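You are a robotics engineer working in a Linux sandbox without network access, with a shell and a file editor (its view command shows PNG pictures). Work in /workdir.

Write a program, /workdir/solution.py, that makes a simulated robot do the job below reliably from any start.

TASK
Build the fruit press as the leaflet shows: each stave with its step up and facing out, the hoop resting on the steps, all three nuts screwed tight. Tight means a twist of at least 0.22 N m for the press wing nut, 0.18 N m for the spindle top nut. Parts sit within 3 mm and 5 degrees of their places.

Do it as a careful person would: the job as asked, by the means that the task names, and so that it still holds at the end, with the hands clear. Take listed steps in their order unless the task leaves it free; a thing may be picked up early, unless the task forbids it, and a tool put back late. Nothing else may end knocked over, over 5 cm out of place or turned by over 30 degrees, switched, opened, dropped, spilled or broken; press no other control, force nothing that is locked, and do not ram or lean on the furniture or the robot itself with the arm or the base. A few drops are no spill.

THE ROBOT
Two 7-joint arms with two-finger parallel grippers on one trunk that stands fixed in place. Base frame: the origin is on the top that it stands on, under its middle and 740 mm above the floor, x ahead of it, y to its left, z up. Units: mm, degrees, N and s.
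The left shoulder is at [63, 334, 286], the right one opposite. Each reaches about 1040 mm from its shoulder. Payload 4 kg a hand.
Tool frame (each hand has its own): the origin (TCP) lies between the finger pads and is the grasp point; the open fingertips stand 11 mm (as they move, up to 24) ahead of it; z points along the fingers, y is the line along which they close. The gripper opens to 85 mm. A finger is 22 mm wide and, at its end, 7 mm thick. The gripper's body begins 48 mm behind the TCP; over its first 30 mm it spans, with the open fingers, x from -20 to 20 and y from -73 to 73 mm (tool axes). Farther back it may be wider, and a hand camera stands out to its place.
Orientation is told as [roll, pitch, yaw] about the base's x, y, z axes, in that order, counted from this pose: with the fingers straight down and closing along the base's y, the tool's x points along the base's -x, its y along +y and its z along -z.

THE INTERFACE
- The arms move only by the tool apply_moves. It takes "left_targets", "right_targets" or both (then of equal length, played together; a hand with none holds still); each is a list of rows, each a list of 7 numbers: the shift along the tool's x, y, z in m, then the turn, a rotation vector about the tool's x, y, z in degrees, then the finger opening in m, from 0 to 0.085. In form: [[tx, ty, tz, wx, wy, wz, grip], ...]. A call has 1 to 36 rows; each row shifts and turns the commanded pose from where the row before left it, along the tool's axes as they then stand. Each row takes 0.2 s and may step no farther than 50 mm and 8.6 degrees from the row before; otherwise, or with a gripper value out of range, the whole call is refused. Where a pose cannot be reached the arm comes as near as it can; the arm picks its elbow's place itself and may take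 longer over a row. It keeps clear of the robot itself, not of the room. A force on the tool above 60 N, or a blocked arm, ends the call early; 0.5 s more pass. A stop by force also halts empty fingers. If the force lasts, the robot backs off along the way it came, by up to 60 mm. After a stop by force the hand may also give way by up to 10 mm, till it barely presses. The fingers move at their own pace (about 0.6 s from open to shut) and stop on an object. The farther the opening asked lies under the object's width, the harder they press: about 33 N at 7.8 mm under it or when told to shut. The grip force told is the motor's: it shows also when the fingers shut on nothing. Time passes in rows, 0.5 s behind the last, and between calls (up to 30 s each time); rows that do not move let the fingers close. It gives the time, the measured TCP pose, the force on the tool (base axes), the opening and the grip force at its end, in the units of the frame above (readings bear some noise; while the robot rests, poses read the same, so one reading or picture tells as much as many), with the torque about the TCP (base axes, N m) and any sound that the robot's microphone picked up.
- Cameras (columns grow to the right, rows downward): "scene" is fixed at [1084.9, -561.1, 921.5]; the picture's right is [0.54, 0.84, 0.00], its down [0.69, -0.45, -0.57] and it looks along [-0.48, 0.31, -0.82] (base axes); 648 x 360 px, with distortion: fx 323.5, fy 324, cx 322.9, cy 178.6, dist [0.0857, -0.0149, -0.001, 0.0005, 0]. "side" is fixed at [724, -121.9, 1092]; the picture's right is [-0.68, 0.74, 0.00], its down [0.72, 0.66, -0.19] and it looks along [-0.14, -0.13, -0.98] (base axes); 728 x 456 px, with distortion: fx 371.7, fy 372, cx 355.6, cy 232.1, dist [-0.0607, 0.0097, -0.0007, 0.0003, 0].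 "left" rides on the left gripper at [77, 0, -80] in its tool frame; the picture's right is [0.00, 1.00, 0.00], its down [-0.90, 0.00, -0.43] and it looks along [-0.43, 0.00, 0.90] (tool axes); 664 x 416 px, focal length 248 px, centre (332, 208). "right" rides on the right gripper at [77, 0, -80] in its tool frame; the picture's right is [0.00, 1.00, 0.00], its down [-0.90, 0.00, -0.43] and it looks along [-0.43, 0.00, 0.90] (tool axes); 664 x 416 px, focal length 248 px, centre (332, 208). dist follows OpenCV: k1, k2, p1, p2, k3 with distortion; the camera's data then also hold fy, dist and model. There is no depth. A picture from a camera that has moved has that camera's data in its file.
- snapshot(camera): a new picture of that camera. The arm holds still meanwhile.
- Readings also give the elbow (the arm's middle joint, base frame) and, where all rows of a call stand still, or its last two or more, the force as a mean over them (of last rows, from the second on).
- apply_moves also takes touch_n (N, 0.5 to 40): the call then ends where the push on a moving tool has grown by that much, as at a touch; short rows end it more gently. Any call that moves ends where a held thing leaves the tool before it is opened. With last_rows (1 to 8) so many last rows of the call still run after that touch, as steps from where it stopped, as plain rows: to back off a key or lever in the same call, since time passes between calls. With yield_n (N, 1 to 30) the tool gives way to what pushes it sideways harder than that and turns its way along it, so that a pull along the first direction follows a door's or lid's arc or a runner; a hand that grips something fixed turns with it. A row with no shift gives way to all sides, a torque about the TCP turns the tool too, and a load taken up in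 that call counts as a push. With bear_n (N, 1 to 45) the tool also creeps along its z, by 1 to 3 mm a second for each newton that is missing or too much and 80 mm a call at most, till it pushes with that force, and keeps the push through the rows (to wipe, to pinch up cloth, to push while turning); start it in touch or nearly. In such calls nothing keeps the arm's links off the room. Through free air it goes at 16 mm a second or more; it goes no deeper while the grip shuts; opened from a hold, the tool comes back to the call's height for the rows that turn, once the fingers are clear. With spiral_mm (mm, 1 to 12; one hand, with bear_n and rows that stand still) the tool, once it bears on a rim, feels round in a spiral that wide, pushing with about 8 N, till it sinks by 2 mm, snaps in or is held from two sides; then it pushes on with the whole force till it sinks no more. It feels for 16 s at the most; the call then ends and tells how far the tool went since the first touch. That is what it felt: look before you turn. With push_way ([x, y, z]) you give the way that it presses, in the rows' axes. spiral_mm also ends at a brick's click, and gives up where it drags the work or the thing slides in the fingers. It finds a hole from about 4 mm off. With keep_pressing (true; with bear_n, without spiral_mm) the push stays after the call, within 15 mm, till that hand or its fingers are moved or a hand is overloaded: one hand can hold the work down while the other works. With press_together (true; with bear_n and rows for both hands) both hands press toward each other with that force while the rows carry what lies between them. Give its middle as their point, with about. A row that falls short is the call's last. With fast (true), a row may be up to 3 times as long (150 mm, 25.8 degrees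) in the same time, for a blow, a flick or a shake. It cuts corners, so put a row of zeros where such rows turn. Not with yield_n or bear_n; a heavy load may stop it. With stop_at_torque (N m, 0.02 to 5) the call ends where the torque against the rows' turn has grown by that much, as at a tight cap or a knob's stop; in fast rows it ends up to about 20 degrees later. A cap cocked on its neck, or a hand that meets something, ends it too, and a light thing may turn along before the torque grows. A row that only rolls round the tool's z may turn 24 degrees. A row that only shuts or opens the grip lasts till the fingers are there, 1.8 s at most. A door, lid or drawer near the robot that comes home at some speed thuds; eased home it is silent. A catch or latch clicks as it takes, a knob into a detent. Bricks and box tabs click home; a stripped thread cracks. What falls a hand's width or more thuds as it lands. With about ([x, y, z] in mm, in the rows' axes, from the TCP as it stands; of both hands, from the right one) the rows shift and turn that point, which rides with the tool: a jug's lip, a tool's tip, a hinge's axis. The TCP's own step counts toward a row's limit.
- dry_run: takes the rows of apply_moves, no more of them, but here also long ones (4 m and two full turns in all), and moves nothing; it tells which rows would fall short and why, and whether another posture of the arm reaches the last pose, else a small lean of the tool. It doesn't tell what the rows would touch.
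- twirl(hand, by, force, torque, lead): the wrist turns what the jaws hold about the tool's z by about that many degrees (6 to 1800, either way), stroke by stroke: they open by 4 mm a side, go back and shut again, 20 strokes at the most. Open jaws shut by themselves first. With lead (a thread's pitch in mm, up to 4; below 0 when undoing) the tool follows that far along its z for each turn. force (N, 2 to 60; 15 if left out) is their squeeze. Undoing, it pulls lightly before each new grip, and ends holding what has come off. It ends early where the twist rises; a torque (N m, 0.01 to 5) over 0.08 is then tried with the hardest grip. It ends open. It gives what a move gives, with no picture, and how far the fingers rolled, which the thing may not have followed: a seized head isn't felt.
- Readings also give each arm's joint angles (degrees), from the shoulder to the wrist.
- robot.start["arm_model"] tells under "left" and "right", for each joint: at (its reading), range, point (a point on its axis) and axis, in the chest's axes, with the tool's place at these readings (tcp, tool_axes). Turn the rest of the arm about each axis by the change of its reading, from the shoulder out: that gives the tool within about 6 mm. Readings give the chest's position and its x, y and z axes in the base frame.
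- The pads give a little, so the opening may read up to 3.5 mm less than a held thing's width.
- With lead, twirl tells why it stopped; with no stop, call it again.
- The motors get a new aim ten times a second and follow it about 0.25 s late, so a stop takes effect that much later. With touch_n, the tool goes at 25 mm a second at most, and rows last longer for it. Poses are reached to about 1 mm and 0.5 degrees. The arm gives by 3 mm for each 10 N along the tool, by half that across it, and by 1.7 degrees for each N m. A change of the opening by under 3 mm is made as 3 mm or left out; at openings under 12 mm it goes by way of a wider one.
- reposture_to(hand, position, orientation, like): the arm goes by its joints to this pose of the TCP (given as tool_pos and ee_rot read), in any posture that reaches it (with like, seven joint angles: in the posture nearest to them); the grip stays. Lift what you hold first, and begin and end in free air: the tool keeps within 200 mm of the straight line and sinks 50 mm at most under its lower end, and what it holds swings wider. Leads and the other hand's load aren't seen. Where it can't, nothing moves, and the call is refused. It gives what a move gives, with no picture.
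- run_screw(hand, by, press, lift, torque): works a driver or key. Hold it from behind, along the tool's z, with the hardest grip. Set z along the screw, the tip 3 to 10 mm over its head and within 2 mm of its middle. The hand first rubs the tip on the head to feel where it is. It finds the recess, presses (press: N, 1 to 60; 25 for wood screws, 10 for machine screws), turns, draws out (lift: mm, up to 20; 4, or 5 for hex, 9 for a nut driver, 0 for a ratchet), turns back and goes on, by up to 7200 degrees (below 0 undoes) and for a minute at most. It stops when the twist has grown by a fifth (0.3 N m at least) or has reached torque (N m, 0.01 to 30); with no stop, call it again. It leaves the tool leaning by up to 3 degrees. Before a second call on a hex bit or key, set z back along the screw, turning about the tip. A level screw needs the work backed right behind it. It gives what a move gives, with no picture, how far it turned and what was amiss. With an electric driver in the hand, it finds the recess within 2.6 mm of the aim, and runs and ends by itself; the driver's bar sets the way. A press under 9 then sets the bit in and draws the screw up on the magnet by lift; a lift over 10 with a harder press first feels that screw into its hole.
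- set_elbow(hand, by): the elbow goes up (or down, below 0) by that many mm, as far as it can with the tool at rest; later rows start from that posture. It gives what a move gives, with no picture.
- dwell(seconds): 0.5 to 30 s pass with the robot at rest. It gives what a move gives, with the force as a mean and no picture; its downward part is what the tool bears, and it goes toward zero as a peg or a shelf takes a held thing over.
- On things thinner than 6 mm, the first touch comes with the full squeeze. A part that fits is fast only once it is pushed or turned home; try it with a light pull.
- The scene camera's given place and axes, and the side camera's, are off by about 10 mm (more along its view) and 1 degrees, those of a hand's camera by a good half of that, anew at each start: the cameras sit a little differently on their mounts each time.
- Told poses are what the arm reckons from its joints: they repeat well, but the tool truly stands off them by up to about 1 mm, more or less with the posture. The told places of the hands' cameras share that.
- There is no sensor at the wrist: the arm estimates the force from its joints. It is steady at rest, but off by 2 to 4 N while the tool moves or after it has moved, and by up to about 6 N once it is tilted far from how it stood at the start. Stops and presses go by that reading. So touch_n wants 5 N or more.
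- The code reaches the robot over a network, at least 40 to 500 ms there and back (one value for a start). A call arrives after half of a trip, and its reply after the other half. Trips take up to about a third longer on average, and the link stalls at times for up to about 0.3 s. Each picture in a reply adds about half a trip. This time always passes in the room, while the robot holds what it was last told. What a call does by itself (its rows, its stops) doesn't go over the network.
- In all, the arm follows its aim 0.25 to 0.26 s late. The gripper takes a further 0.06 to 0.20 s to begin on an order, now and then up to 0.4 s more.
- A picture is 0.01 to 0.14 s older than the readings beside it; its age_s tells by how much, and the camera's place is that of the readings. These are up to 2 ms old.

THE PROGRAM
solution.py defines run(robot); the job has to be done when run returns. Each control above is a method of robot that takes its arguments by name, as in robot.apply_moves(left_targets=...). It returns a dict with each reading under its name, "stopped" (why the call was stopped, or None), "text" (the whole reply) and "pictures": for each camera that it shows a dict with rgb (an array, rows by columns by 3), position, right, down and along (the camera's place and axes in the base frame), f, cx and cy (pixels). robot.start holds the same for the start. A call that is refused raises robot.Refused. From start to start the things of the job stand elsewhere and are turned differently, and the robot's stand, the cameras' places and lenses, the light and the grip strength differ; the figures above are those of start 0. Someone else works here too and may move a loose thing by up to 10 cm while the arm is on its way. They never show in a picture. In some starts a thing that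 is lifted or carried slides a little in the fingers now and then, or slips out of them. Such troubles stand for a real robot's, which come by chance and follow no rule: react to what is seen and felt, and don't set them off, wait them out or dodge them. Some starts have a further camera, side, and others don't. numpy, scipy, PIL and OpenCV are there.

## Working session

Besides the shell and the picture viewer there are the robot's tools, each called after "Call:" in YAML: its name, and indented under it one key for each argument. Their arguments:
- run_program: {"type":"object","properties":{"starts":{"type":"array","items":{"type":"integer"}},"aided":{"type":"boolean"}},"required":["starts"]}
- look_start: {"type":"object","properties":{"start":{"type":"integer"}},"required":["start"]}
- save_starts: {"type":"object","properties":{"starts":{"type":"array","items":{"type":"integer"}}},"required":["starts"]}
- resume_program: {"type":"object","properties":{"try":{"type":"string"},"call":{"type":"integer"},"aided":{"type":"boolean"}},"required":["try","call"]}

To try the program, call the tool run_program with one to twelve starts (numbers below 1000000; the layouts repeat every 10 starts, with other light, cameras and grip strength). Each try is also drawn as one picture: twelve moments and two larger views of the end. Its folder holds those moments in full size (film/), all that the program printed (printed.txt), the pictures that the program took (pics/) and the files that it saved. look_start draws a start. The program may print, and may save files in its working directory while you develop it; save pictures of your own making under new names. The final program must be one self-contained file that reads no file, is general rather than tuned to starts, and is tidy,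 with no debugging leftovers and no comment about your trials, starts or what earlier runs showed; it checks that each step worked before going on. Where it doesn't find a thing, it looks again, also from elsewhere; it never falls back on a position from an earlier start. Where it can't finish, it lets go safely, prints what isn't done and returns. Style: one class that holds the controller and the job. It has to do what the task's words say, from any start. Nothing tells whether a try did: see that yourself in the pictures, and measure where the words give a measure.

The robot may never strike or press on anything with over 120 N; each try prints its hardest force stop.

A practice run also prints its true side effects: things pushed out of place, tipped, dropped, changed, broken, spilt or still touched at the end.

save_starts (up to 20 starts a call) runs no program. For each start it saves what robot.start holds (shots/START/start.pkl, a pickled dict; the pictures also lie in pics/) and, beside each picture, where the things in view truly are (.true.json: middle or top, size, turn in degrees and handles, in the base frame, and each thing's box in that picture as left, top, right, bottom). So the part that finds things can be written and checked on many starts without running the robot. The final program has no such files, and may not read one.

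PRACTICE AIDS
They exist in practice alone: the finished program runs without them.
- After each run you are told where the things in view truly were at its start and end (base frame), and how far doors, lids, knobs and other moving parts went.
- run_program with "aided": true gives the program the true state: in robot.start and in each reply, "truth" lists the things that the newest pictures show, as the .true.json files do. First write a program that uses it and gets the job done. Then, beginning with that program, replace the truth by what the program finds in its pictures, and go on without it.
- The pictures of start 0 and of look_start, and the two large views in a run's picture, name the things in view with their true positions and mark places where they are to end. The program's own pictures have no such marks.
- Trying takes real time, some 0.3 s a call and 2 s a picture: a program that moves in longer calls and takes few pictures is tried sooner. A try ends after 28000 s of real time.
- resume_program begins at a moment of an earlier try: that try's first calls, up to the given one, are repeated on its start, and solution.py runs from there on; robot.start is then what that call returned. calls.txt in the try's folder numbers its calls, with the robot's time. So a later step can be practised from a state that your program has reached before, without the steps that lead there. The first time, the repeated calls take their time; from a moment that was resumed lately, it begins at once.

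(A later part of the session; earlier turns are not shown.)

```bash
cd /workdir; sed -n 1,380p src/e_control.py
```

```text
# ---------------------------------------------------------------- the controller and the job

# A move that goes wrong raises the first of these; the second tells that no way, grip or part was found.
SETBACKS = RuntimeError, LookupError


class FruitPress:
    """Drives the robot, keeps track of where every thing lies, and builds the press.

    After a setback the part is looked for and tried again.
    """

    def __init__(self, robot):
        self.robot = robot
        self.readings = robot.start
        self.arms = {hand: make_arm(robot.start, hand) for hand in HANDS}
        self.aims = {hand: self.tool(hand) for hand in HANDS}
        self.openings = dict.fromkeys(HANDS, WIDE)
        self.mounts = {hand: find_mount(make_view(robot.start["pictures"][hand])) for hand in HANDS}
        self.tables, self.dead_ends = {}, {hand: [] for hand in HANDS}
        self.hand, self.held, self.surveyed = "right", None, False
        self.bumps, self.heeded, self.searches = 0, 0, 0
        self.base, self.rack, self.mat, self.leaflet = self.fixtures = make_fixtures()
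        self.ring = make_ring()
        self.staves = [make_stave(self.rack, berth) for berth in RACK_SLOTS]
        self.upper_parts = [make_hoop(), make_plunger(), make_beam(self.rack), make_wing_nut(-POST_X),
                            make_wing_nut(POST_X), make_bar(), make_top_nut()]
        self.parts = [self.ring, *self.staves, *self.upper_parts]
        self.stand = make_thing("robot", stand_shape(self.arms.values()))
        self.stand.pose = np.eye(4)
        self.things = [self.stand, *self.fixtures, *self.parts]

    # ------------------------------------------------------------ readings and plain moves

    def reading(self, name, hand=None):
        return np.array(self.readings[f"{hand or self.hand}_{name}"], float)

    def tool(self, hand=None):
        roll, pitch, yaw = self.reading("ee_rot", hand)
        return shift(*self.reading("tool_pos", hand)) @ turn(Z, yaw) @ turn(Y, pitch) @ turn(X, roll) @ DOWN

    @property
    def aim(self):
        return self.aims[self.hand]

    @property
    def arm(self):
        return self.arms[self.hand]

    def call(self, control, **arguments):
        try:
            reply = getattr(self.robot, control)(**arguments)
        except self.robot.Refused as refusal:
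            raise RuntimeError(f"the robot refused: {refusal}") from refusal
        if "right_tool_pos" in reply:
            self.readings = reply
            if self.held:
                self.held.pose = self.tool() @ self.held.in_hand
        return reply

    def play(self, way, openings=None, **options):
        """Send the tool through these poses, one a row. Tells whether all rows ran."""
        openings = np.broadcast_to(self.openings[self.hand] if openings is None else openings, len(way))
        start = self.aim
        steps = [inverse(A) @ B for A, B in zip([start, *way], way)]
        rows = [[*map(float, S[:3, 3] / 1000), *map(float, rotation_vector(S)), float(opening) / 1000]
                for S, opening in zip(steps, openings)]
        for first in range(0, len(rows), 36):
            reply = self.call("apply_moves", **{f"{self.hand}_targets": rows[first:first + 36]}, **options)
            last = min(first + 36, len(rows)) - 1
            self.aims[self.hand], self.openings[self.hand] = way[last], float(openings[last])
            if reply["stopped"] or "out of reach" in reply["text"]:
                self.aims[self.hand] = tool = self.tool()
                if "on the row's line" in reply["text"]:
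                    line = through(start, way, stride=0.25, angle=0.25)
                    self.aims[self.hand] = min(line, key=lambda T: sum(apart(T, tool)))
                return False
        return True

    def take_bearings(self):
        """In free air, go by where the tool truly stands: the sum of its rows drifts off that."""
        self.aims[self.hand] = self.tool()

    def slide(self, *poses, speed=120.0, **options):
        """Straight through these poses, at this many mm a second."""
        return self.play(through(self.aim, poses, stride=speed / 5), **options)

    def rise(self, height):
        return self.slide(within_reach(self.arm, lifted(self.aim, height)[None], NEAREST, FARTHEST)[0])

    def set_fingers(self, opening):
        return self.play([self.aim], opening)

    def squeeze(self, grip):
        """Shut the fingers hard. Tells whether they hold a thing of the grip's width, or with a rough grip of any."""
        shut = self.set_fingers(0 if grip.rough else max(grip.width - 11, 0))
        if grip.rough:
            grip.width = max(float(self.reading("finger_gap")), 4)
        return shut and self.gripping(grip.width)

    def holding(self):
        return self.reading("finger_force") > 8 and self.reading("finger_gap") > 1.5

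    def gripping(self, width):
        return self.holding() and -4.5 < self.reading("finger_gap") - width < 2.5

    # ------------------------------------------------------------ keeping clear

    def remoteness(self, points):
        """How far the points lie beyond the part of the table where the work is done."""
        if not self.surveyed:
            return np.full(points.shape[:-1], np.inf)
        centres = [thing.pose[:2, 3] for thing in (self.base, self.rack, self.mat)]
        return np.min([np.hypot(points[..., 0] - x, points[..., 1] - y) for x, y in centres], axis=0) - WORK_RADIUS

    def gaps(self, balls, ignore=(), enough=20.0):
        """For each set of balls, its least distance to the table, the things on it and what may stand unseen."""
        heights = balls[..., 2]
        room = np.minimum(heights, np.maximum(heights - UNSEEN_HEIGHT, -self.remoteness(balls))) - balls[..., 3]
        return np.minimum(room.min(axis=1), self.thing_gaps(balls, ignore, enough))

    def thing_gaps(self, balls, ignore, enough):
        things = [t for t in self.things if t.pose is not None and not any(t is u for u in (self.held, *ignore))]
        return np.min([np.full(len(balls), enough), *(gaps_to(t.shape, t.pose, balls, enough) for t in things)], axis=0)

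    def load_balls(self):
        """The working hand and what it holds, in the tool's frame."""
        balls = hand_balls(self.reading("finger_gap"))
        if self.held:
            balls = np.vstack([balls, place_balls(self.held.in_hand[None], outline_balls(self.held.shape))[0]])
        return balls

    def arm_gaps(self, hand, postures):
        """How far the arm keeps from the things, from its own hand and from the other arm, once that is idle."""
        def arm_and_hand(arm, postures):
            outline = np.array([(0, 0, z, 75) for z in (-40, -150, -250)] + [(60, 0, -130, 55)], float)
            return np.hstack([arm_balls(arm, postures), place_balls(arm_chain(arm, postures)[0], outline)])

        def between(A, B):
            return np.min([np.linalg.norm(A[..., :3] - ball[:, None, :3], axis=2) - A[..., 3] - ball[:, None, 3]
                           for ball in B.transpose(1, 0, 2)], axis=(0, 2))

        other = self.arms[OTHER[hand]]
        idle = self.reading("joint angles", OTHER[hand])[None] if hand == self.hand else rest_posture(other)
        mine = arm_and_hand(self.arms[hand], postures)
        return np.min([self.gaps(mine[:, 3:18], enough=30), self.thing_gaps(mine[:, :3], [self.stand], 30),
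                       between(mine[:, :9], mine[:, 18:]) - 10, between(mine, arm_and_hand(other, idle))], axis=0)

    def lowered(self, way, balls):
        """The way, made as low as the things beneath it allow, with a single climb."""
        way, ends, low = way.copy(), way[[0, -1]], np.arange(len(way))
        way[:, 2, 3] = ends[:, 2, 3].min()
        while len(low) and way[:, 2, 3].max() < ends[:, 2, 3].max() + 270:
            low = low[self.gaps(place_balls(way[low], balls), enough=24) < 22]
            way[low, 2, 3] += 12
        heights = ndimage.maximum_filter1d(way[:, 2, 3], 3)
        heights[[0, -1]] = np.maximum(heights[[0, -1]], ends[:, 2, 3])
        way[:, 2, 3] = np.minimum(np.maximum.accumulate(heights), np.maximum.accumulate(heights[::-1])[::-1])
        return np.array([*through(ends[0], way), ends[1]])

    def ways_to(self, goal, balls):
        """Ways to the goal, clear or not: straight, then ever higher and bowed aside.

        A load is first of all carried low and well within the table, so that it does not get far if it falls.
        """
        def hazard(way):
            points = (way @ self.held.in_hand)[:, :3, 3]
            return (points[:, 2] + 4 * np.maximum(outside(top, points) + 80, 0)).sum()

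        start = self.aim
        for long_way in (False, True):
            if self.held:
                top = self.outline([self.stand, *self.fixtures], 0)
                yield from sorted((self.lowered(bowed(start, goal, aside, stride=30, long_way=long_way), balls)
                                   for aside in (0, 80, -80)), key=hazard)
            yield blend(start, goal, long_way=long_way)
        for aside, rise, long_way in product((0, 120, -120), (0, 45, 90, 140, 200, 270), (False, True)):
            A, B = (lifted(T, max(start[2, 3], goal[2, 3]) + rise - T[2, 3]) for T in (start, goal))
            yield np.concatenate([blend(start, A), bowed(A, B, aside, long_way=long_way)[1:], blend(B, goal)])

    def find_route(self, goal, then=(), swivel=np.inf):
        """A clear way of rows to the goal and on through `then`, that ends with the elbow swivelled no farther."""
        def clear(way):
            poses = through(start, way, stride=14, angle=4)
            away = (np.linalg.norm(poses[:, None, :2, 3] - ends[:, :2, 3], axis=2)
                    + 60 * np.linalg.norm(poses[:, None, :3, :3] - ends[:, :3, :3], axis=(2, 3)))
            return (self.gaps(place_balls(poses, balls)) >= np.minimum(margins + 0.2 * away, 14).min(axis=1)).all()

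        arm, start, balls, posture = self.arm, self.aim, self.load_balls(), self.reading("joint angles")
        ends = np.array([start, goal])
        spans = np.linalg.norm(stretch(arm, ends), axis=1)
        margins = np.clip(self.gaps(place_balls(ends, balls)) - 1.5, (-np.inf, -1), 8)
        least_leeway = min(4, leeway(arm, posture[None])[0] - 1)
        least_gap = min(8, self.arm_gaps(self.hand, posture[None])[0] - 6)
        for way in self.ways_to(goal, balls):
            way = within_reach(arm, way, min(NEAREST + 15, *spans), max(FARTHEST - 15, *spans))
            way = through(start, [*way[:-1], goal], stride=48, angle=8.4)
            postures = track(arm, posture, [*way, *through(goal, [goal, *then])])
            if (leeway(arm, postures).min() > least_leeway and abs(postures[-1, 2]) < swivel
                    and self.arm_gaps(self.hand, postures).min() > least_gap and clear(way)):
                return way
        return None

    def swing_to(self, posture):
        """Go by the joints to this posture, if that way is clear."""
        postures = np.linspace(self.reading("joint angles"), posture, 40)
        tools = arm_chain(self.arm, postures)[0]
        if (leeway(self.arm, postures[-1:])[0] < 5 or self.arm_gaps(self.hand, postures).min() < 8
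                or self.gaps(place_balls(tools, self.load_balls()), enough=30).min() < 25):
            return False
        goal = tools[-1]
        angles = Rotation.from_matrix((goal @ DOWN)[:3, :3]).as_euler("ZYX", degrees=True)[::-1]
        try:
            reply = self.call("reposture_to", hand=self.hand, position=goal[:3, 3].tolist(),
                              orientation=angles.tolist(), like=posture.tolist())
        except RuntimeError:
            return False
        self.check_arrival(not reply["stopped"])
        return True

    def raised(self, pose, height):
        """The pose, raised to this height at least and well within the arm's reach."""
        return within_reach(self.arm, lifted(pose, max(0, height - pose[2, 3]))[None], 300, 690)[0]

    def check_arrival(self, arrived):
        self.take_bearings()
        if not arrived:
            reason = self.readings["stopped"] or "out of reach"
            self.bumps += "force" in reason or "blocked" in reason
            raise RuntimeError(f"the hand was stopped on its way ({reason})")

    def run_route(self, way):
        """Follow a way through free air; slowly, once the hand has met something there."""
        self.check_arrival(self.play(through(self.aim, way, stride=16, angle=3) if self.bumps else way))

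    def withdraw(self, height=None):
        """Raise the hand to this height, or else take it to its rest, as far as there is a clear way."""
        if height or not self.swing_to(rest_posture(self.arm)[0]):
            way = self.find_route(self.raised(self.aim, height) if height else rest_pose(self.arm))
            if way is not None:
                self.run_route(way)

    def travel(self, goal, opening=None, then=(), swivel=60):
        """Go to the goal through free air, in a posture from which the poses `then` can be reached.

        The elbow is to end swivelled no farther than that. Where there is no such way, the hand starts from higher up.
        """
        def swing_above_goal(height, ahead):
            last, *back = [*then[::-1], goal, self.raised(shift(ahead) @ goal, height)]
            return self.swing_to(track(self.arm, elbow_up(self.arm, last[None])[0], through(last, back))[-1])

        self.take_bearings()
        if opening is not None and opening < self.openings[self.hand]:
            self.set_fingers(opening)
        way = self.find_route(goal, then, swivel)
        for height, ahead, allowed in ((150, 0, 35), (250, 100, 45), (340, 200, 60), (420, 0, 90), (None, 150, 60),
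                                       (None, 0, 90)):
            if way is None:
                if not any(swing_above_goal(h, ahead) for h in (180, 260, 340, 420)):
                    self.withdraw(height)
                way = self.find_route(goal, then, max(swivel, allowed))
        if way is None:
            raise LookupError("found no clear way for the hand")
        self.run_route(way)
        if opening is not None and opening > self.openings[self.hand]:
            self.set_fingers(opening)

    def change_to(self, hand):
        """Put the working hand out of the way and go on with this one."""
        if hand != self.hand:
            self.travel(rest_pose(self.arm))
            self.swing_to(rest_posture(self.arm)[0])
            self.hand = hand

    # ------------------------------------------------------------ keeping track of the things

    def riders(self, thing):
        return [rider for rider in self.parts if rider.carrier is thing]

    def loaded(self, thing):
        """The shape of the thing and all that rides on it."""
        riders = [moved(rider.shape, rider.berth) for rider in self.riders(thing)]
        return join(thing.shape, *riders) if riders else thing.shape

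    def set_pose(self, thing, pose):
        thing.pose = pose
        if thing.carrier:
            thing.berth = inverse(thing.carrier.pose) @ pose
        for rider in self.riders(thing):
            rider.pose = None if pose is None else pose @ rider.berth

    def known(self, thing):
        """All else whose place is known."""
        return [t for t in self.things if t.pose is not None and t is not thing and t.carrier is not thing]

    def others(self, thing):
        return [(t.shape, t.pose) for t in self.known(thing)]

    def outline(self, things, margin):
        """Points that ring these things at this distance, seen from above."""
        points = np.vstack([corners(thing.shape, thing.pose)[:, :2] for thing in things])
        return (points[ConvexHull(points).vertices, None] + circle(margin, 8)).reshape(-1, 2)

    def settle(self, part, pose):
        """The pose, made level and set on what lies beneath where it very nearly is so, and not below the ground."""
        middle, axis = middle_of(part, pose), max((*pose[:3, :3].T, *-pose[:3, :3].T), key=lambda axis: axis[2])
        if angle_between(axis, Z) < 2.5:
            pose = about(middle, turn(swing(axis, Z))) @ pose
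        points = corners(part.shape, pose)
        foot = points[:, 2].min()
        on_mat = any(outside(corners(mat.shape, mat.pose), middle) < -part.radius for mat in (self.rack, self.mat))
        ground = MAT_TOP * on_mat
        for z in (ground, MAT_TOP, BLOCK_TOP, PAN_FLOOR):
            feet = np.array([[(x, y, z, 0) for x, y, height in points if height < foot + 1]])
            if foot < ground or abs(foot - z) < 2.5 and abs(self.gaps(feet, self.parts)[0]) < 0.3:
                return lifted(pose, z - foot)
        return pose

    def refit(self, thing, views, spread, reaches=(5, 3, 2, 1.5), axes=None, least=SEEN):
        """Bring the thing's pose in line with these views. Tells whether they show it there."""
        result = fit(self.loaded(thing), thing.pose, views, spread, reaches, self.others(thing), axes)
        if result.share > least:
            self.set_pose(thing, result.pose)
        return result.share > least

    # ------------------------------------------------------------ looking and finding

    def view_of(self, reply, hand):
        view = make_view(reply["pictures"][hand], self.mounts[hand], self.tables.get(hand))
        mask_fingers(view, self.reading("finger_gap", hand))
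        return view

    def look(self):
        return self.view_of(self.call("snapshot", camera=self.hand), self.hand)

    def viewpoints(self, hand, point, eyes, views):
        """Tool poses that put the hand's camera at these eyes, each with its merit, the best first."""
        arm = self.arms[hand]
        tools = np.array([frame(eye, point - eye, heading(a)) for eye in eyes for a in range(0, 360, 30)])
        tools = tools @ turn(X, -6) @ inverse(CAMERA)
        spans = np.linalg.norm(stretch(arm, tools), axis=1)
        tools = tools[(tools[:, 2, 2] < -0.45) & (spans > NEAREST + 10) & (spans < FARTHEST)]
        if not len(tools):
            return []
        postures = elbow_up(arm, tools)
        sides = unit((tools @ CAMERA)[:, :3, 3] - point)
        merit = 40 * sides[:, 2] - 0.06 * np.abs(postures - self.reading("joint angles", hand)).sum(axis=1)
        for view in views:
            merit -= 130 * np.maximum(0.68 - np.linalg.norm(sides - unit(view.pose[:3, 3] - point), axis=1), 0)
        clear = ((leeway(arm, postures) > 12) & (self.arm_gaps(hand, postures) > 20)
                 & (self.gaps(place_balls(tools, hand_balls(WIDE)), enough=30) > 25))
        return [Record(hand=hand, pose=tools[i], merit=merit[i] - (0 if hand == self.hand else 25))
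                for i in sorted(np.nonzero(clear)[0], key=lambda i: -merit[i])[:3]]

    def peek(self, thing, point, reach, views=()):
        """Look at this point of the thing from about this far, and from another side than these views did."""
        sides = np.array([turn(heading(a), slant)[:3, 2] for a in range(0, 360, 30) for slant in (8, 22, 36, 50)])
        for eyes in (point + factor * reach * sides for factor in (1, 1.3, 1.7, 2.2)):
            for s, T in self.others(thing):
                free = [not hidden(s, T, eye, point[None])[0] for eye in eyes]
                eyes = eyes[free] if sum(free) > 3 else eyes
            places = [place for hand in HANDS for place in self.viewpoints(hand, point, eyes, views)]
            for place in sorted(places, key=lambda place: -place.merit):
                try:
                    self.change_to(place.hand)
                    self.travel(place.pose, WIDE)
                    return self.look()
                except LookupError as setback:
                    print(f"Looking from elsewhere: {setback}.")
        raise LookupError("found no place to look from")

    def two_views(self, thing, point, reach):
        first = self.peek(thing, point, reach)
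        return [first, self.peek(thing, point, reach, [first])]

    def overview(self, hand, count=6, slew=0.0):
        """Pictures of the table from high above."""
        self.change_to(hand)
```

```bash
cd /workdir; sed -n 380,760p src/e_control.py
```

```text
        self.change_to(hand)
        self.withdraw(400)
        views = []
        for pose in overview_poses(self.arm, slew)[:count]:
            try:
                self.travel(pose, None if self.held else WIDE)
                views.append(self.look())
            except LookupError as setback:
                print(f"Leaving out a picture: {setback}.")
        return views

    def find_fixtures(self, views, least=FOUND):
        """Find the base, the rack, the mat and the leaflet. Each stays where it was, unless it is clearly elsewhere."""
        stays = [(thing, thing.pose, 0.0 if thing.pose is None else
                  fit(self.loaded(thing), thing.pose, views, (2, 2, 0, 0, 0, 1), (3, 2, 1.5)).share)
                 for thing in self.fixtures]
        stays = [(thing, pose, share) for thing, pose, share in stays if share < FOUND]
        for thing, _, _ in stays:
            self.set_pose(thing, None)
        for thing, pose, share in stays:
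            area = circle(650, x=500) if self.base.pose is None else self.outline([self.base], 450)
            known = [t for t in self.known(thing) if t is not self.held]
            fits = [match(thing, self.loaded(thing), point, thing.rests, views, self.others(thing))
                    for point in sightings(thing, views, area, thing.middle[2:], known)[:3]]
            fits = [result for result in fits if result.share > max(least, share + 0.1)
                    and (pose is None or distance(middle_of(thing, result.pose), middle_of(thing, pose)) < 160)]
            self.set_pose(thing, likeliest(fits).pose if fits else pose)

    def sightings_of(self, part, views, area, heights):
        """Where the part's colour shows in this area: only on the table, near the work and within reach."""
        top, shoulders = self.outline([self.stand, *self.fixtures], 130), [arm.points[1] for arm in self.arms.values()]
        return [point for point in sightings(part, views, top if area is None else area, heights, self.known(part))
                if outside(top, point) < 0 and self.remoteness(point) < -60
                and any(distance(point, s) < ARM_LENGTH and point[0] > s[0] - 120 for s in shoulders)]

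    def find_parts(self, views, wanted=None):
        """Get leads to all the parts that lie loose within reach. For the wanted one, weigh every sighting."""
        loose = [part for part in self.parts if not part.carrier and part is not self.held]
        for part in loose:
            part.pose, part.sure = None, False
        for part in loose:
            fits = []
            for point in self.sightings_of(part, views, None, heights_of(part))[:12]:
                fits.append(match(part, part.shape, point, part.rests, views, self.others(part)))
                if fits[-1].share > CLEAR and part is not wanted:
                    break
            fits.sort(key=lambda result: 2 / np.sqrt(result.count + 1) - result.share)
            part.leads = [self.settle(part, result.pose) for result in fits[:4]]
            part.pose = part.leads[0] if fits and fits[0].share > FOUND else None

    def calibrate(self, views):
        """Settle how each hand's camera sits and what the table looks like to it, and find the fixtures."""
        def remount(hand, mount):
            self.mounts[hand] = mount
            for view in views[hand]:
                view.pose, view.table = view.told @ mount, self.tables[hand]

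        for hand in HANDS:
            self.tables[hand] = table_shade(views[hand])
            remount(hand, middle_pose([self.mounts[hand], *map(find_mount, views[hand])]))
        self.find_fixtures(views["right"] + views["left"])
        landmarks = [thing for thing in (self.base, self.rack) if thing.pose is not None]
        for hand in HANDS * 2 if landmarks else ():
            for thing in landmarks:
                self.refit(thing, views["right"] + views["left"], (3, 3, 0, 0, 0, 1), (3, 2, 1.5))
            scene = join(*[moved(self.loaded(thing), thing.pose) for thing in landmarks])
            remount(hand, trim_mount(self.mounts[hand], views[hand], scene))

    def first_survey(self):
        """Raise both hands, look over the table with each, and find all the things."""
        views = {hand: [self.view_of(self.robot.start, hand)] for hand in HANDS}
        for self.hand in HANDS[::-1]:
            self.travel(self.raised(self.aim, 400))
        for hand, count in (("left", 4), ("right", 6)):
            views[hand] += self.overview(hand, count)
        self.calibrate(views)
        views = views["right"] + views["left"]
        for slew, least in ((15, FOUND), (-15, SEEN), (None, None)):
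            missing = [thing.name for thing in self.fixtures if thing.pose is None]
            if not missing:
                self.surveyed = True
                return self.find_parts(views)
            if slew:
                views = self.overview("left", 5, slew) + self.overview("right", 5, slew) or views
                self.find_fixtures(views, least)
        raise LookupError(f"cannot find the {' and the '.join(missing)}")

    def survey(self, wanted=None, thorough=False):
        """Look over the table again; to be thorough, with both hands and also from closer by."""
        views = self.overview(self.hand, slew=15 * thorough)
        if thorough:
            views += self.overview(OTHER[self.hand])
        if not views:
            raise LookupError("got no picture of the table")
        self.find_fixtures(views)
        for thing in (self.rack, self.base, self.mat) if thorough else ():
            views += self.two_views(thing, middle_of(thing), 300)
        self.find_parts(views, wanted)

    def recognise(self, part, lead, views):
        """The part's best fit in these close views: at the lead, or else where its colour shows round there."""
        def best_match(point, *fits):
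            for turns in (part.rests, part.tumbles):
                near = match(part, part.shape, point, turns, views, others)
                tipped = [turn(heading(a), lean) @ shift(*-near.pose[:3, 3]) @ near.pose
                          for a in range(0, 360, 45) for lean in (5, 11)]
                fits += near, match(part, part.shape, middle_of(part, near.pose), tipped, views, others)
                if likeliest(fits).share > CLEAR and part.girth > 20:
                    break
            return likeliest(fits)

        def in_seat(result):
            return distance(result.pose[:3, 3], (self.base.pose @ part.seat)[:3, 3]) < 9

        point, others = middle_of(part, lead), self.others(part)
        at_lead = fit(part.shape, lead, views, (3, 3, 2, 5, 5, 5), others=others)
        best = best_match(point, at_lead if in_seat(at_lead) else weighed(part, at_lead, views, others))
        if in_seat(best) and best.share > FOUND:
            best.share = max(best.share, CLEAR)
        if best.share < CLEAR:
            points = self.sightings_of(part, views, circle(130, 24, *point[:2]), [*heights_of(part), 40])
            best = likeliest([best, *map(best_match, points[:2])])
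        return best

    def examine(self, part, lead, again=True):
        """Look closely for the part at or near the lead. Tells whether it is there."""
        part.carrier, part.pose, point = None, lead, middle_of(part, lead)
        part.views = self.two_views(part, point, min(115 + np.ptp(corners(part.shape), axis=0).max(), 260))
        best = self.recognise(part, lead, part.views)
        astray = distance(middle_of(part, best.pose), point)
        if again and best.share > SEEN and astray > 25:
            return self.examine(part, self.settle(part, best.pose), False)
        part.sure = best.share > (FOUND if astray < 25 + part.slack else CLEAR) and astray < 80
        part.pose = self.settle(part, best.pose) if part.sure else None
        return part.sure

    def locate(self, part):
        """Follow the leads to the part, and get new ones while it is not found."""
        for thorough in (False, True, None):
            while part.leads:
                if self.examine(part, part.leads.pop(0)):
                    part.leads = []
                    return
            if thorough is not None:
                self.survey(part, thorough)
                part.leads = [part.pose] if part.carrier else part.leads + [self.base.pose @ part.seat] * thorough
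        self.searches += 1
        raise LookupError("it is nowhere to be seen")

    def doubt(self, part):
        """After several tries in vain, see first whether the part is not rather somewhere else."""
        here, part.tries = part.pose, part.tries + 1
        self.survey(part, True)
        part.leads = [lead for lead in part.leads if distance(lead[:3, 3], here[:3, 3]) > 30] + [here]

    # ------------------------------------------------------------ choosing grips

    def rate_grips(self, hand, part, poses, grips, lift):
        """How well each grip suits the part at each pose, when the hand comes and goes straight up and down."""
        arm = self.arms[hand]
        tools = (poses[:, None] @ np.array([grip.pose for grip in grips])).reshape(-1, 4, 4)
        which_pose, which_grip = np.divmod(np.arange(len(tools)), len(grips))
        tilts = np.degrees(np.arccos(np.clip(-tools[:, 2, 2], -1, 1)))
        live = np.nonzero(tilts < 73)[0]
        for height in (0, lift):
            span = np.linalg.norm(stretch(arm, lifted(tools[live], height)), axis=1)
            live = live[(span > NEAREST) & (span < FARTHEST)]
        scores = np.full(len(tools), -np.inf)
        for some in np.array_split(live, len(live) // 3000 + 1) if len(live) else ():
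            postures = [elbow_up(arm, tools[some])]
            for height in np.linspace(0, lift, int(lift / 50) + 2)[1:]:
                postures.append(follow(arm, postures[-1], lifted(tools[some], height)))
            free = np.min([leeway(arm, q) for q in postures], axis=0)
            clear = (free > 7) & (self.arm_gaps(hand, postures[0]) > 20)
            scores[some[clear]] = np.minimum(free[clear], 30) * 0.08
        scores -= np.array([grip.cost for grip in grips])[which_grip] + tilts * 0.025
        for dead_end in self.dead_ends[hand]:
            scores -= 2.5 * (np.linalg.norm((tools - dead_end) * (60, 60, 60, 1), axis=(1, 2)) < 45)
        room = np.full(len(tools), 5.0)
        for width, opening in {(grip.width, grip.opening) for grip in grips}:
            alike = np.array([(grip.width, grip.opening) == (width, opening) for grip in grips])[which_grip]
            alike = np.nonzero(alike & (scores > -np.inf))[0]
            shut, closing, wide = (hand_balls(gap) for gap in (width, width + 4, opening))
            rising = [(height, wide, 0.5) for height in np.linspace(0, lift, int(lift / 14) + 2)]
            for some in np.array_split(alike, len(alike) // 1500 + 1):
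                for height, balls, from_part in [(0, shut, None), (0, closing, -0.3), *rising]:
                    some = some[room[some] > 1.5]
                    raised = lifted(tools[some], height)
                    if balls is not closing:
                        room[some] = np.minimum(room[some], self.gaps(place_balls(raised, balls), [part], 5))
                    if from_part is not None and height < 60:
                        local = place_balls(inverse(poses)[which_pose[some]] @ raised, balls)
                        room[some[gaps_to(part.shape, np.eye(4), local, 2) < from_part]] = 0
        return np.where(room > 1.5, scores + np.sqrt(np.maximum(room, 0)) * 2 - 4.5, -np.inf).reshape(len(poses), -1)

    def rate_places(self, hand, part, places, usable, lift=LIFT):
        """For each place and usable grip, the best score among the part's twins, and that twin's pose."""
        poses = np.array(places)[:, None] @ part.twins
        scores = np.full((*poses.shape[:2], len(part.grips)), -np.inf)
        grips = [grip for grip, use in zip(part.grips, usable) if use]
        for some in np.array_split(np.arange(len(poses)), min(scores.size // 50000 + 1, len(poses))) if grips else ():
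            rated = self.rate_grips(hand, part, poses[some].reshape(-1, 4, 4), grips, lift)
            scores[np.ix_(some, range(len(part.twins)), usable)] = rated.reshape(len(some), len(part.twins), -1)
        scores -= 0 if hand == self.hand else 2.5
        return Record(scores=scores.max(axis=1), poses=poses[np.arange(len(poses))[:, None], scores.argmax(axis=1)])

    def rate_spots(self, part, points, heights):
        """How far each point lies from the things at these heights, and from where each arm works at ease."""
        balls = np.array([[(x, y, z, 0) for z in heights] for x, y, _ in points])
        spans = np.array([np.linalg.norm(points[:, :2] - arm.points[1, :2], axis=1) for arm in self.arms.values()])
        return self.thing_gaps(balls, [part], 130), np.maximum(np.abs(spans - 480) - 60, 0)

    def spots(self, part):
        """Bare places amid the things on the table, where a part can be set down and gripped anew."""
        outline = np.vstack([(0, 0), self.outline([self.rack, self.mat, self.leaflet], 0)])
        points = grid(450, 20) + self.base.pose[:3, 3]
        points = points[outside(outline, points) < -15]
        room, unease = self.rate_spots(part, points, (4, 60, 120))
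        away = np.linalg.norm(points - part.pose[:3, 3], axis=1)
        merit = np.where(room > part.radius + 12, room, -np.inf) - away / 50
        return points[list({int((merit - 0.4 * u).argmax()) for u in (*unease, unease.max(axis=0))})]

    def stops(self, part):
        """The poses in which the part can be laid by, and what each of them costs."""
        cradles = [self.rack.pose @ T for T in part.cradles]
        cradles = [T for T in cradles if self.gaps(np.array([[(*T[:2, 3], 45, 20)]]), [part, self.rack])[0] > 15]
        places = np.array(cradles + [shift(*spot) @ stand for spot in self.spots(part) for stand in part.stands])
        costs = [angle_between(T[:3, 2], Z) / 8 + (10 if i >= len(cradles) else 0) for i, T in enumerate(places)]
        return places, np.array(costs)

    def plan_rough(self, part):
        """The best move that takes the part, gripped anyhow, out of a tight corner to a bare place."""
        grips, moves = rough_grips(part), [Record(score=-np.inf)]
        lying = shift(*middle_of(part) * (-1, -1, 0)) @ part.pose
        places = np.array([grounded(part.shape, shift(*spot) @ R @ lying, height)
                           for spot in self.spots(part) for R in spun(45) for height in (1, 6)])
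        for hand in HANDS if grips else ():
            picks = self.rate_grips(hand, part, part.pose[None], grips, LIFT)[0] - (hand != self.hand)
            best = np.argsort(-picks)[:12]
            scores = picks[best] + self.rate_grips(hand, part, places, [grips[i] for i in best], LIFT) / 4
            where, g = np.unravel_index(scores.argmax(), scores.shape)
            moves.append(Record(score=scores.max(), hand=hand, grip=grips[best[g]], final=False, source=part.pose,
                                target=places[where]))
        return max(moves, key=lambda move: move.score)

    def plan_push(self, part):
        """The best push that brings the part away from tall things, into reach, and no nearer to the table's edge."""
        middle, skin, moves = middle_of(part), outline_balls(part.shape, 3), [Record(score=-np.inf)]
        top, toward = self.outline([self.stand, *self.fixtures], 0), unit(self.spots(part)[0] - middle)
        for way in map(heading, range(0, 360, 20)):
            poses = np.array([shift(*length * way) @ part.pose for length in np.linspace(0, PUSH, 5)])
            ends = np.array([middle, middle + (PUSH + part.radius / 2) * way])
            gaps = self.gaps(place_balls(lifted(poses, 3), skin), [part])
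            room, unease = self.rate_spots(part, ends, (30, 60, 120))
            gain = np.diff(np.minimum(room, 60) - 0.4 * unease.min(axis=0))[0]
            if gain < -5 or gaps.min() < min(gaps[0], 1) - 1 or np.diff(np.maximum(outside(top, ends), -15)) > 0:
                continue
            grips = push_grips(part, way)
            for hand in HANDS:
                best = [grips[i] for i in np.argsort(-self.rate_grips(hand, part, poses[:1], grips, LIFT)[0])[:60]]
                scores = self.rate_grips(hand, part, poses, best, LIFT).min(axis=0)
                merit = gain / 8 + way @ toward - (hand != self.hand)
                moves.append(Record(score=scores.max() + merit, hand=hand, grip=best[scores.argmax()],
                                    source=part.pose, target=poses[-1]))
        return max(moves, key=lambda move: move.score)

    def shortened(self, part, move):
        """The move, begun and ended at those twins of its poses between which the wrist has little to turn."""
        scores, rolls, poses = [], [], [move.source @ part.twins, move.target @ part.twins]
        for twins, lift in zip(poses, (LIFT, part.lift if move.final else LIFT)):
            scores.append(self.rate_grips(move.hand, part, twins, [move.grip], lift))
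            rolls.append(elbow_up(self.arms[move.hand], twins @ move.grip.pose)[:, 6:])
        merits = scores[0] + scores[1].T - np.abs(rolls[0] - rolls[1].T) / 200
        first, last = np.unravel_index(merits.argmax(), merits.shape)
        return altered(move, source=poses[0][first], target=poses[1][last])

    def plan_proper(self, part):
        """The best move toward the part's seat: straight there, or to a stop on the way for a new grip."""
        def best_move(places, worths, final):
            scores = np.array([picks[hand].scores + places[hand].scores + worths for hand in HANDS])
            h, where, g = np.unravel_index(scores.argmax(), scores.shape)
            return Record(score=scores.max(), hand=HANDS[h], grip=part.grips[g], final=final,
                          source=picks[HANDS[h]].poses[0, g], target=places[HANDS[h]].poses[where, g])

        def usable(rated, worths):
            """For each hand, the best few grips of each kind."""
            scores = {hand: (rated[hand].scores + worths).max(axis=0) for hand in HANDS}
            few = max(3, 200 // (kinds.max() + 1))
            return {hand: np.array([score > -np.inf and (scores[hand][kinds == kind] > score).sum() < few
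                                    for score, kind in zip(scores[hand], kinds)]) for hand in HANDS}

        def rate(places, usable, lift=LIFT):
            return {hand: self.rate_places(hand, part, places, usable[hand], lift) for hand in HANDS}

        ways = np.array([(grip.width, *grip.pose[:3, 2], *grip.pose[:3, 0]) for grip in part.grips]).round(2)
        kinds = np.unique(ways, axis=0, return_inverse=True)[1].ravel()
        finals = dict.fromkeys(HANDS, np.array([grip.final for grip in part.grips]))
        anyhow = dict.fromkeys(HANDS, np.ones(len(part.grips), bool))
        picks = rate([part.pose], anyhow)
        ease = max(picks[hand].scores.max() for hand in HANDS)
        if ease == -np.inf:
            return Record(score=ease)
        seat = lifted(self.base.pose @ part.seat, part.release)
        goals = rate(seat @ spun(30 if part.torque else 180, 180), finals, part.lift)
        move, worths = best_move(goals, 0, True), 0
        places, costs = self.stops(part) if move.score < -7 else ((), ())
        if len(places):
            stops = rate(places, usable(picks, 0))
            for _ in range(3):
                onward = rate(places, usable(goals, worths))
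                worths = np.max([(onward[hand].scores + (goals[hand].scores + worths).max(axis=0)).max(axis=1)
                                 for hand in HANDS], axis=0)[:, None] - costs[:, None]
                move = max(move, best_move(stops, worths, False), key=lambda move: move.score)
                best = np.argsort(-worths[:, 0])[:8]
                if move.score > -np.inf:
                    break
                goals, worths = rate(places[best], anyhow), worths[best]
        return self.shortened(part, move) if move.score > -np.inf else move

    def plan(self, part):
        """A move by a proper grip, or else a makeshift; every third try in vain begins with one of those."""
        if is_round(part) and abs(part.pose[2, 2]) < 0.9:
            part.pose = self.settle(part, frame(part.pose[:3, 3], part.pose[:3, 2], np.cross(Z, part.pose[:3, 2])))
        makeshifts = [self.plan_rough, self.plan_push]
        part.tries += 1
        first = [] if part.tries % 3 else [makeshifts[1 - part.tries % 2]]
        for planner in dict.fromkeys([*first, self.plan_proper, *makeshifts]):
            move = planner(part)
            if move.score > -np.inf:
                return move
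        part.sure, part.leads = False, [part.pose]
        raise LookupError("no grip brings it to its place")

    def deal_staves(self):
        """Give each slot the stave that a hand can best bring to it. Returns them in the order of the slots."""
        def scores(stave, lift):
            finals = np.array([grip.final for grip in stave.grips])
            return [self.rate_places(hand, stave, [stave.pose], finals, lift).scores[0] for hand in HANDS]

        picks, sets, seats = [scores(stave, LIFT) for stave in self.staves], [], self.ring.seat @ SLOTS
        for stave, seat in zip(self.staves, seats):
            stave.pose = self.base.pose @ seat
            sets.append(scores(stave, stave.lift))
        self.set_pose(self.rack, self.rack.pose)
        best = (np.array(sets)[:, None] + np.array(picks)).max(axis=(2, 3))
        staves = [self.staves[i] for i in linear_sum_assignment(np.exp(-np.maximum(best, -30) / 2))[1]]
        for stave, seat in zip(staves, seats):
            stave.seat = seat
        return staves

    # ------------------------------------------------------------ taking, carrying and setting down

    def grasp(self, at, grip):
        """Go down to this tool pose with open fingers and shut them. Tells whether they hold something."""
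        arrived = self.slide(lifted(at, LIFT), at, touch_n=10) or distance(self.aim[:3, 3], at[:3, 3]) < 3
        if arrived and self.squeeze(grip):
            return True
        self.set_fingers(grip.opening)
        self.rise(45)
        return False

    def approach(self, part, move):
        """Bring the hand over the part and see that it lies as it should. Returns the tool pose for the grip."""
        at = move.source @ move.grip.pose
        self.change_to(move.hand)
        self.set_pose(part, move.source)
        self.travel(within_reach(self.arm, lifted(at, 55)[None], NEAREST, FARTHEST)[0], move.grip.opening, [at], 35)
        view, earlier, axes = self.look(), part.views, shift(*middle_of(part))
        part.sure, part.views = False, []
        if part.carrier and not self.refit(part.carrier, [view], (3, 3, 0, 0, 0, 1)):
            raise RuntimeError("the rack is not where it was seen")
        if earlier:
            result = fit(part.shape, part.pose, [view, *earlier], (3, 3, 2, 5, 5, 5), others=self.others(part),
                         axes=axes)
            if result.share > CLEAR:
                part.pose = self.settle(part, result.pose)
                part.sure = angle_between(part.pose[2, :3], move.source[2, :3]) > 6
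            if part.sure:
                raise RuntimeError("it leans otherwise than it seemed to")
        spin = 0 if is_round(part) and abs(part.pose[2, 2]) > 0.9 else 3
        if not self.refit(part, [view], (3, 3, 0.2, 1, 1, spin), axes=axes):
```

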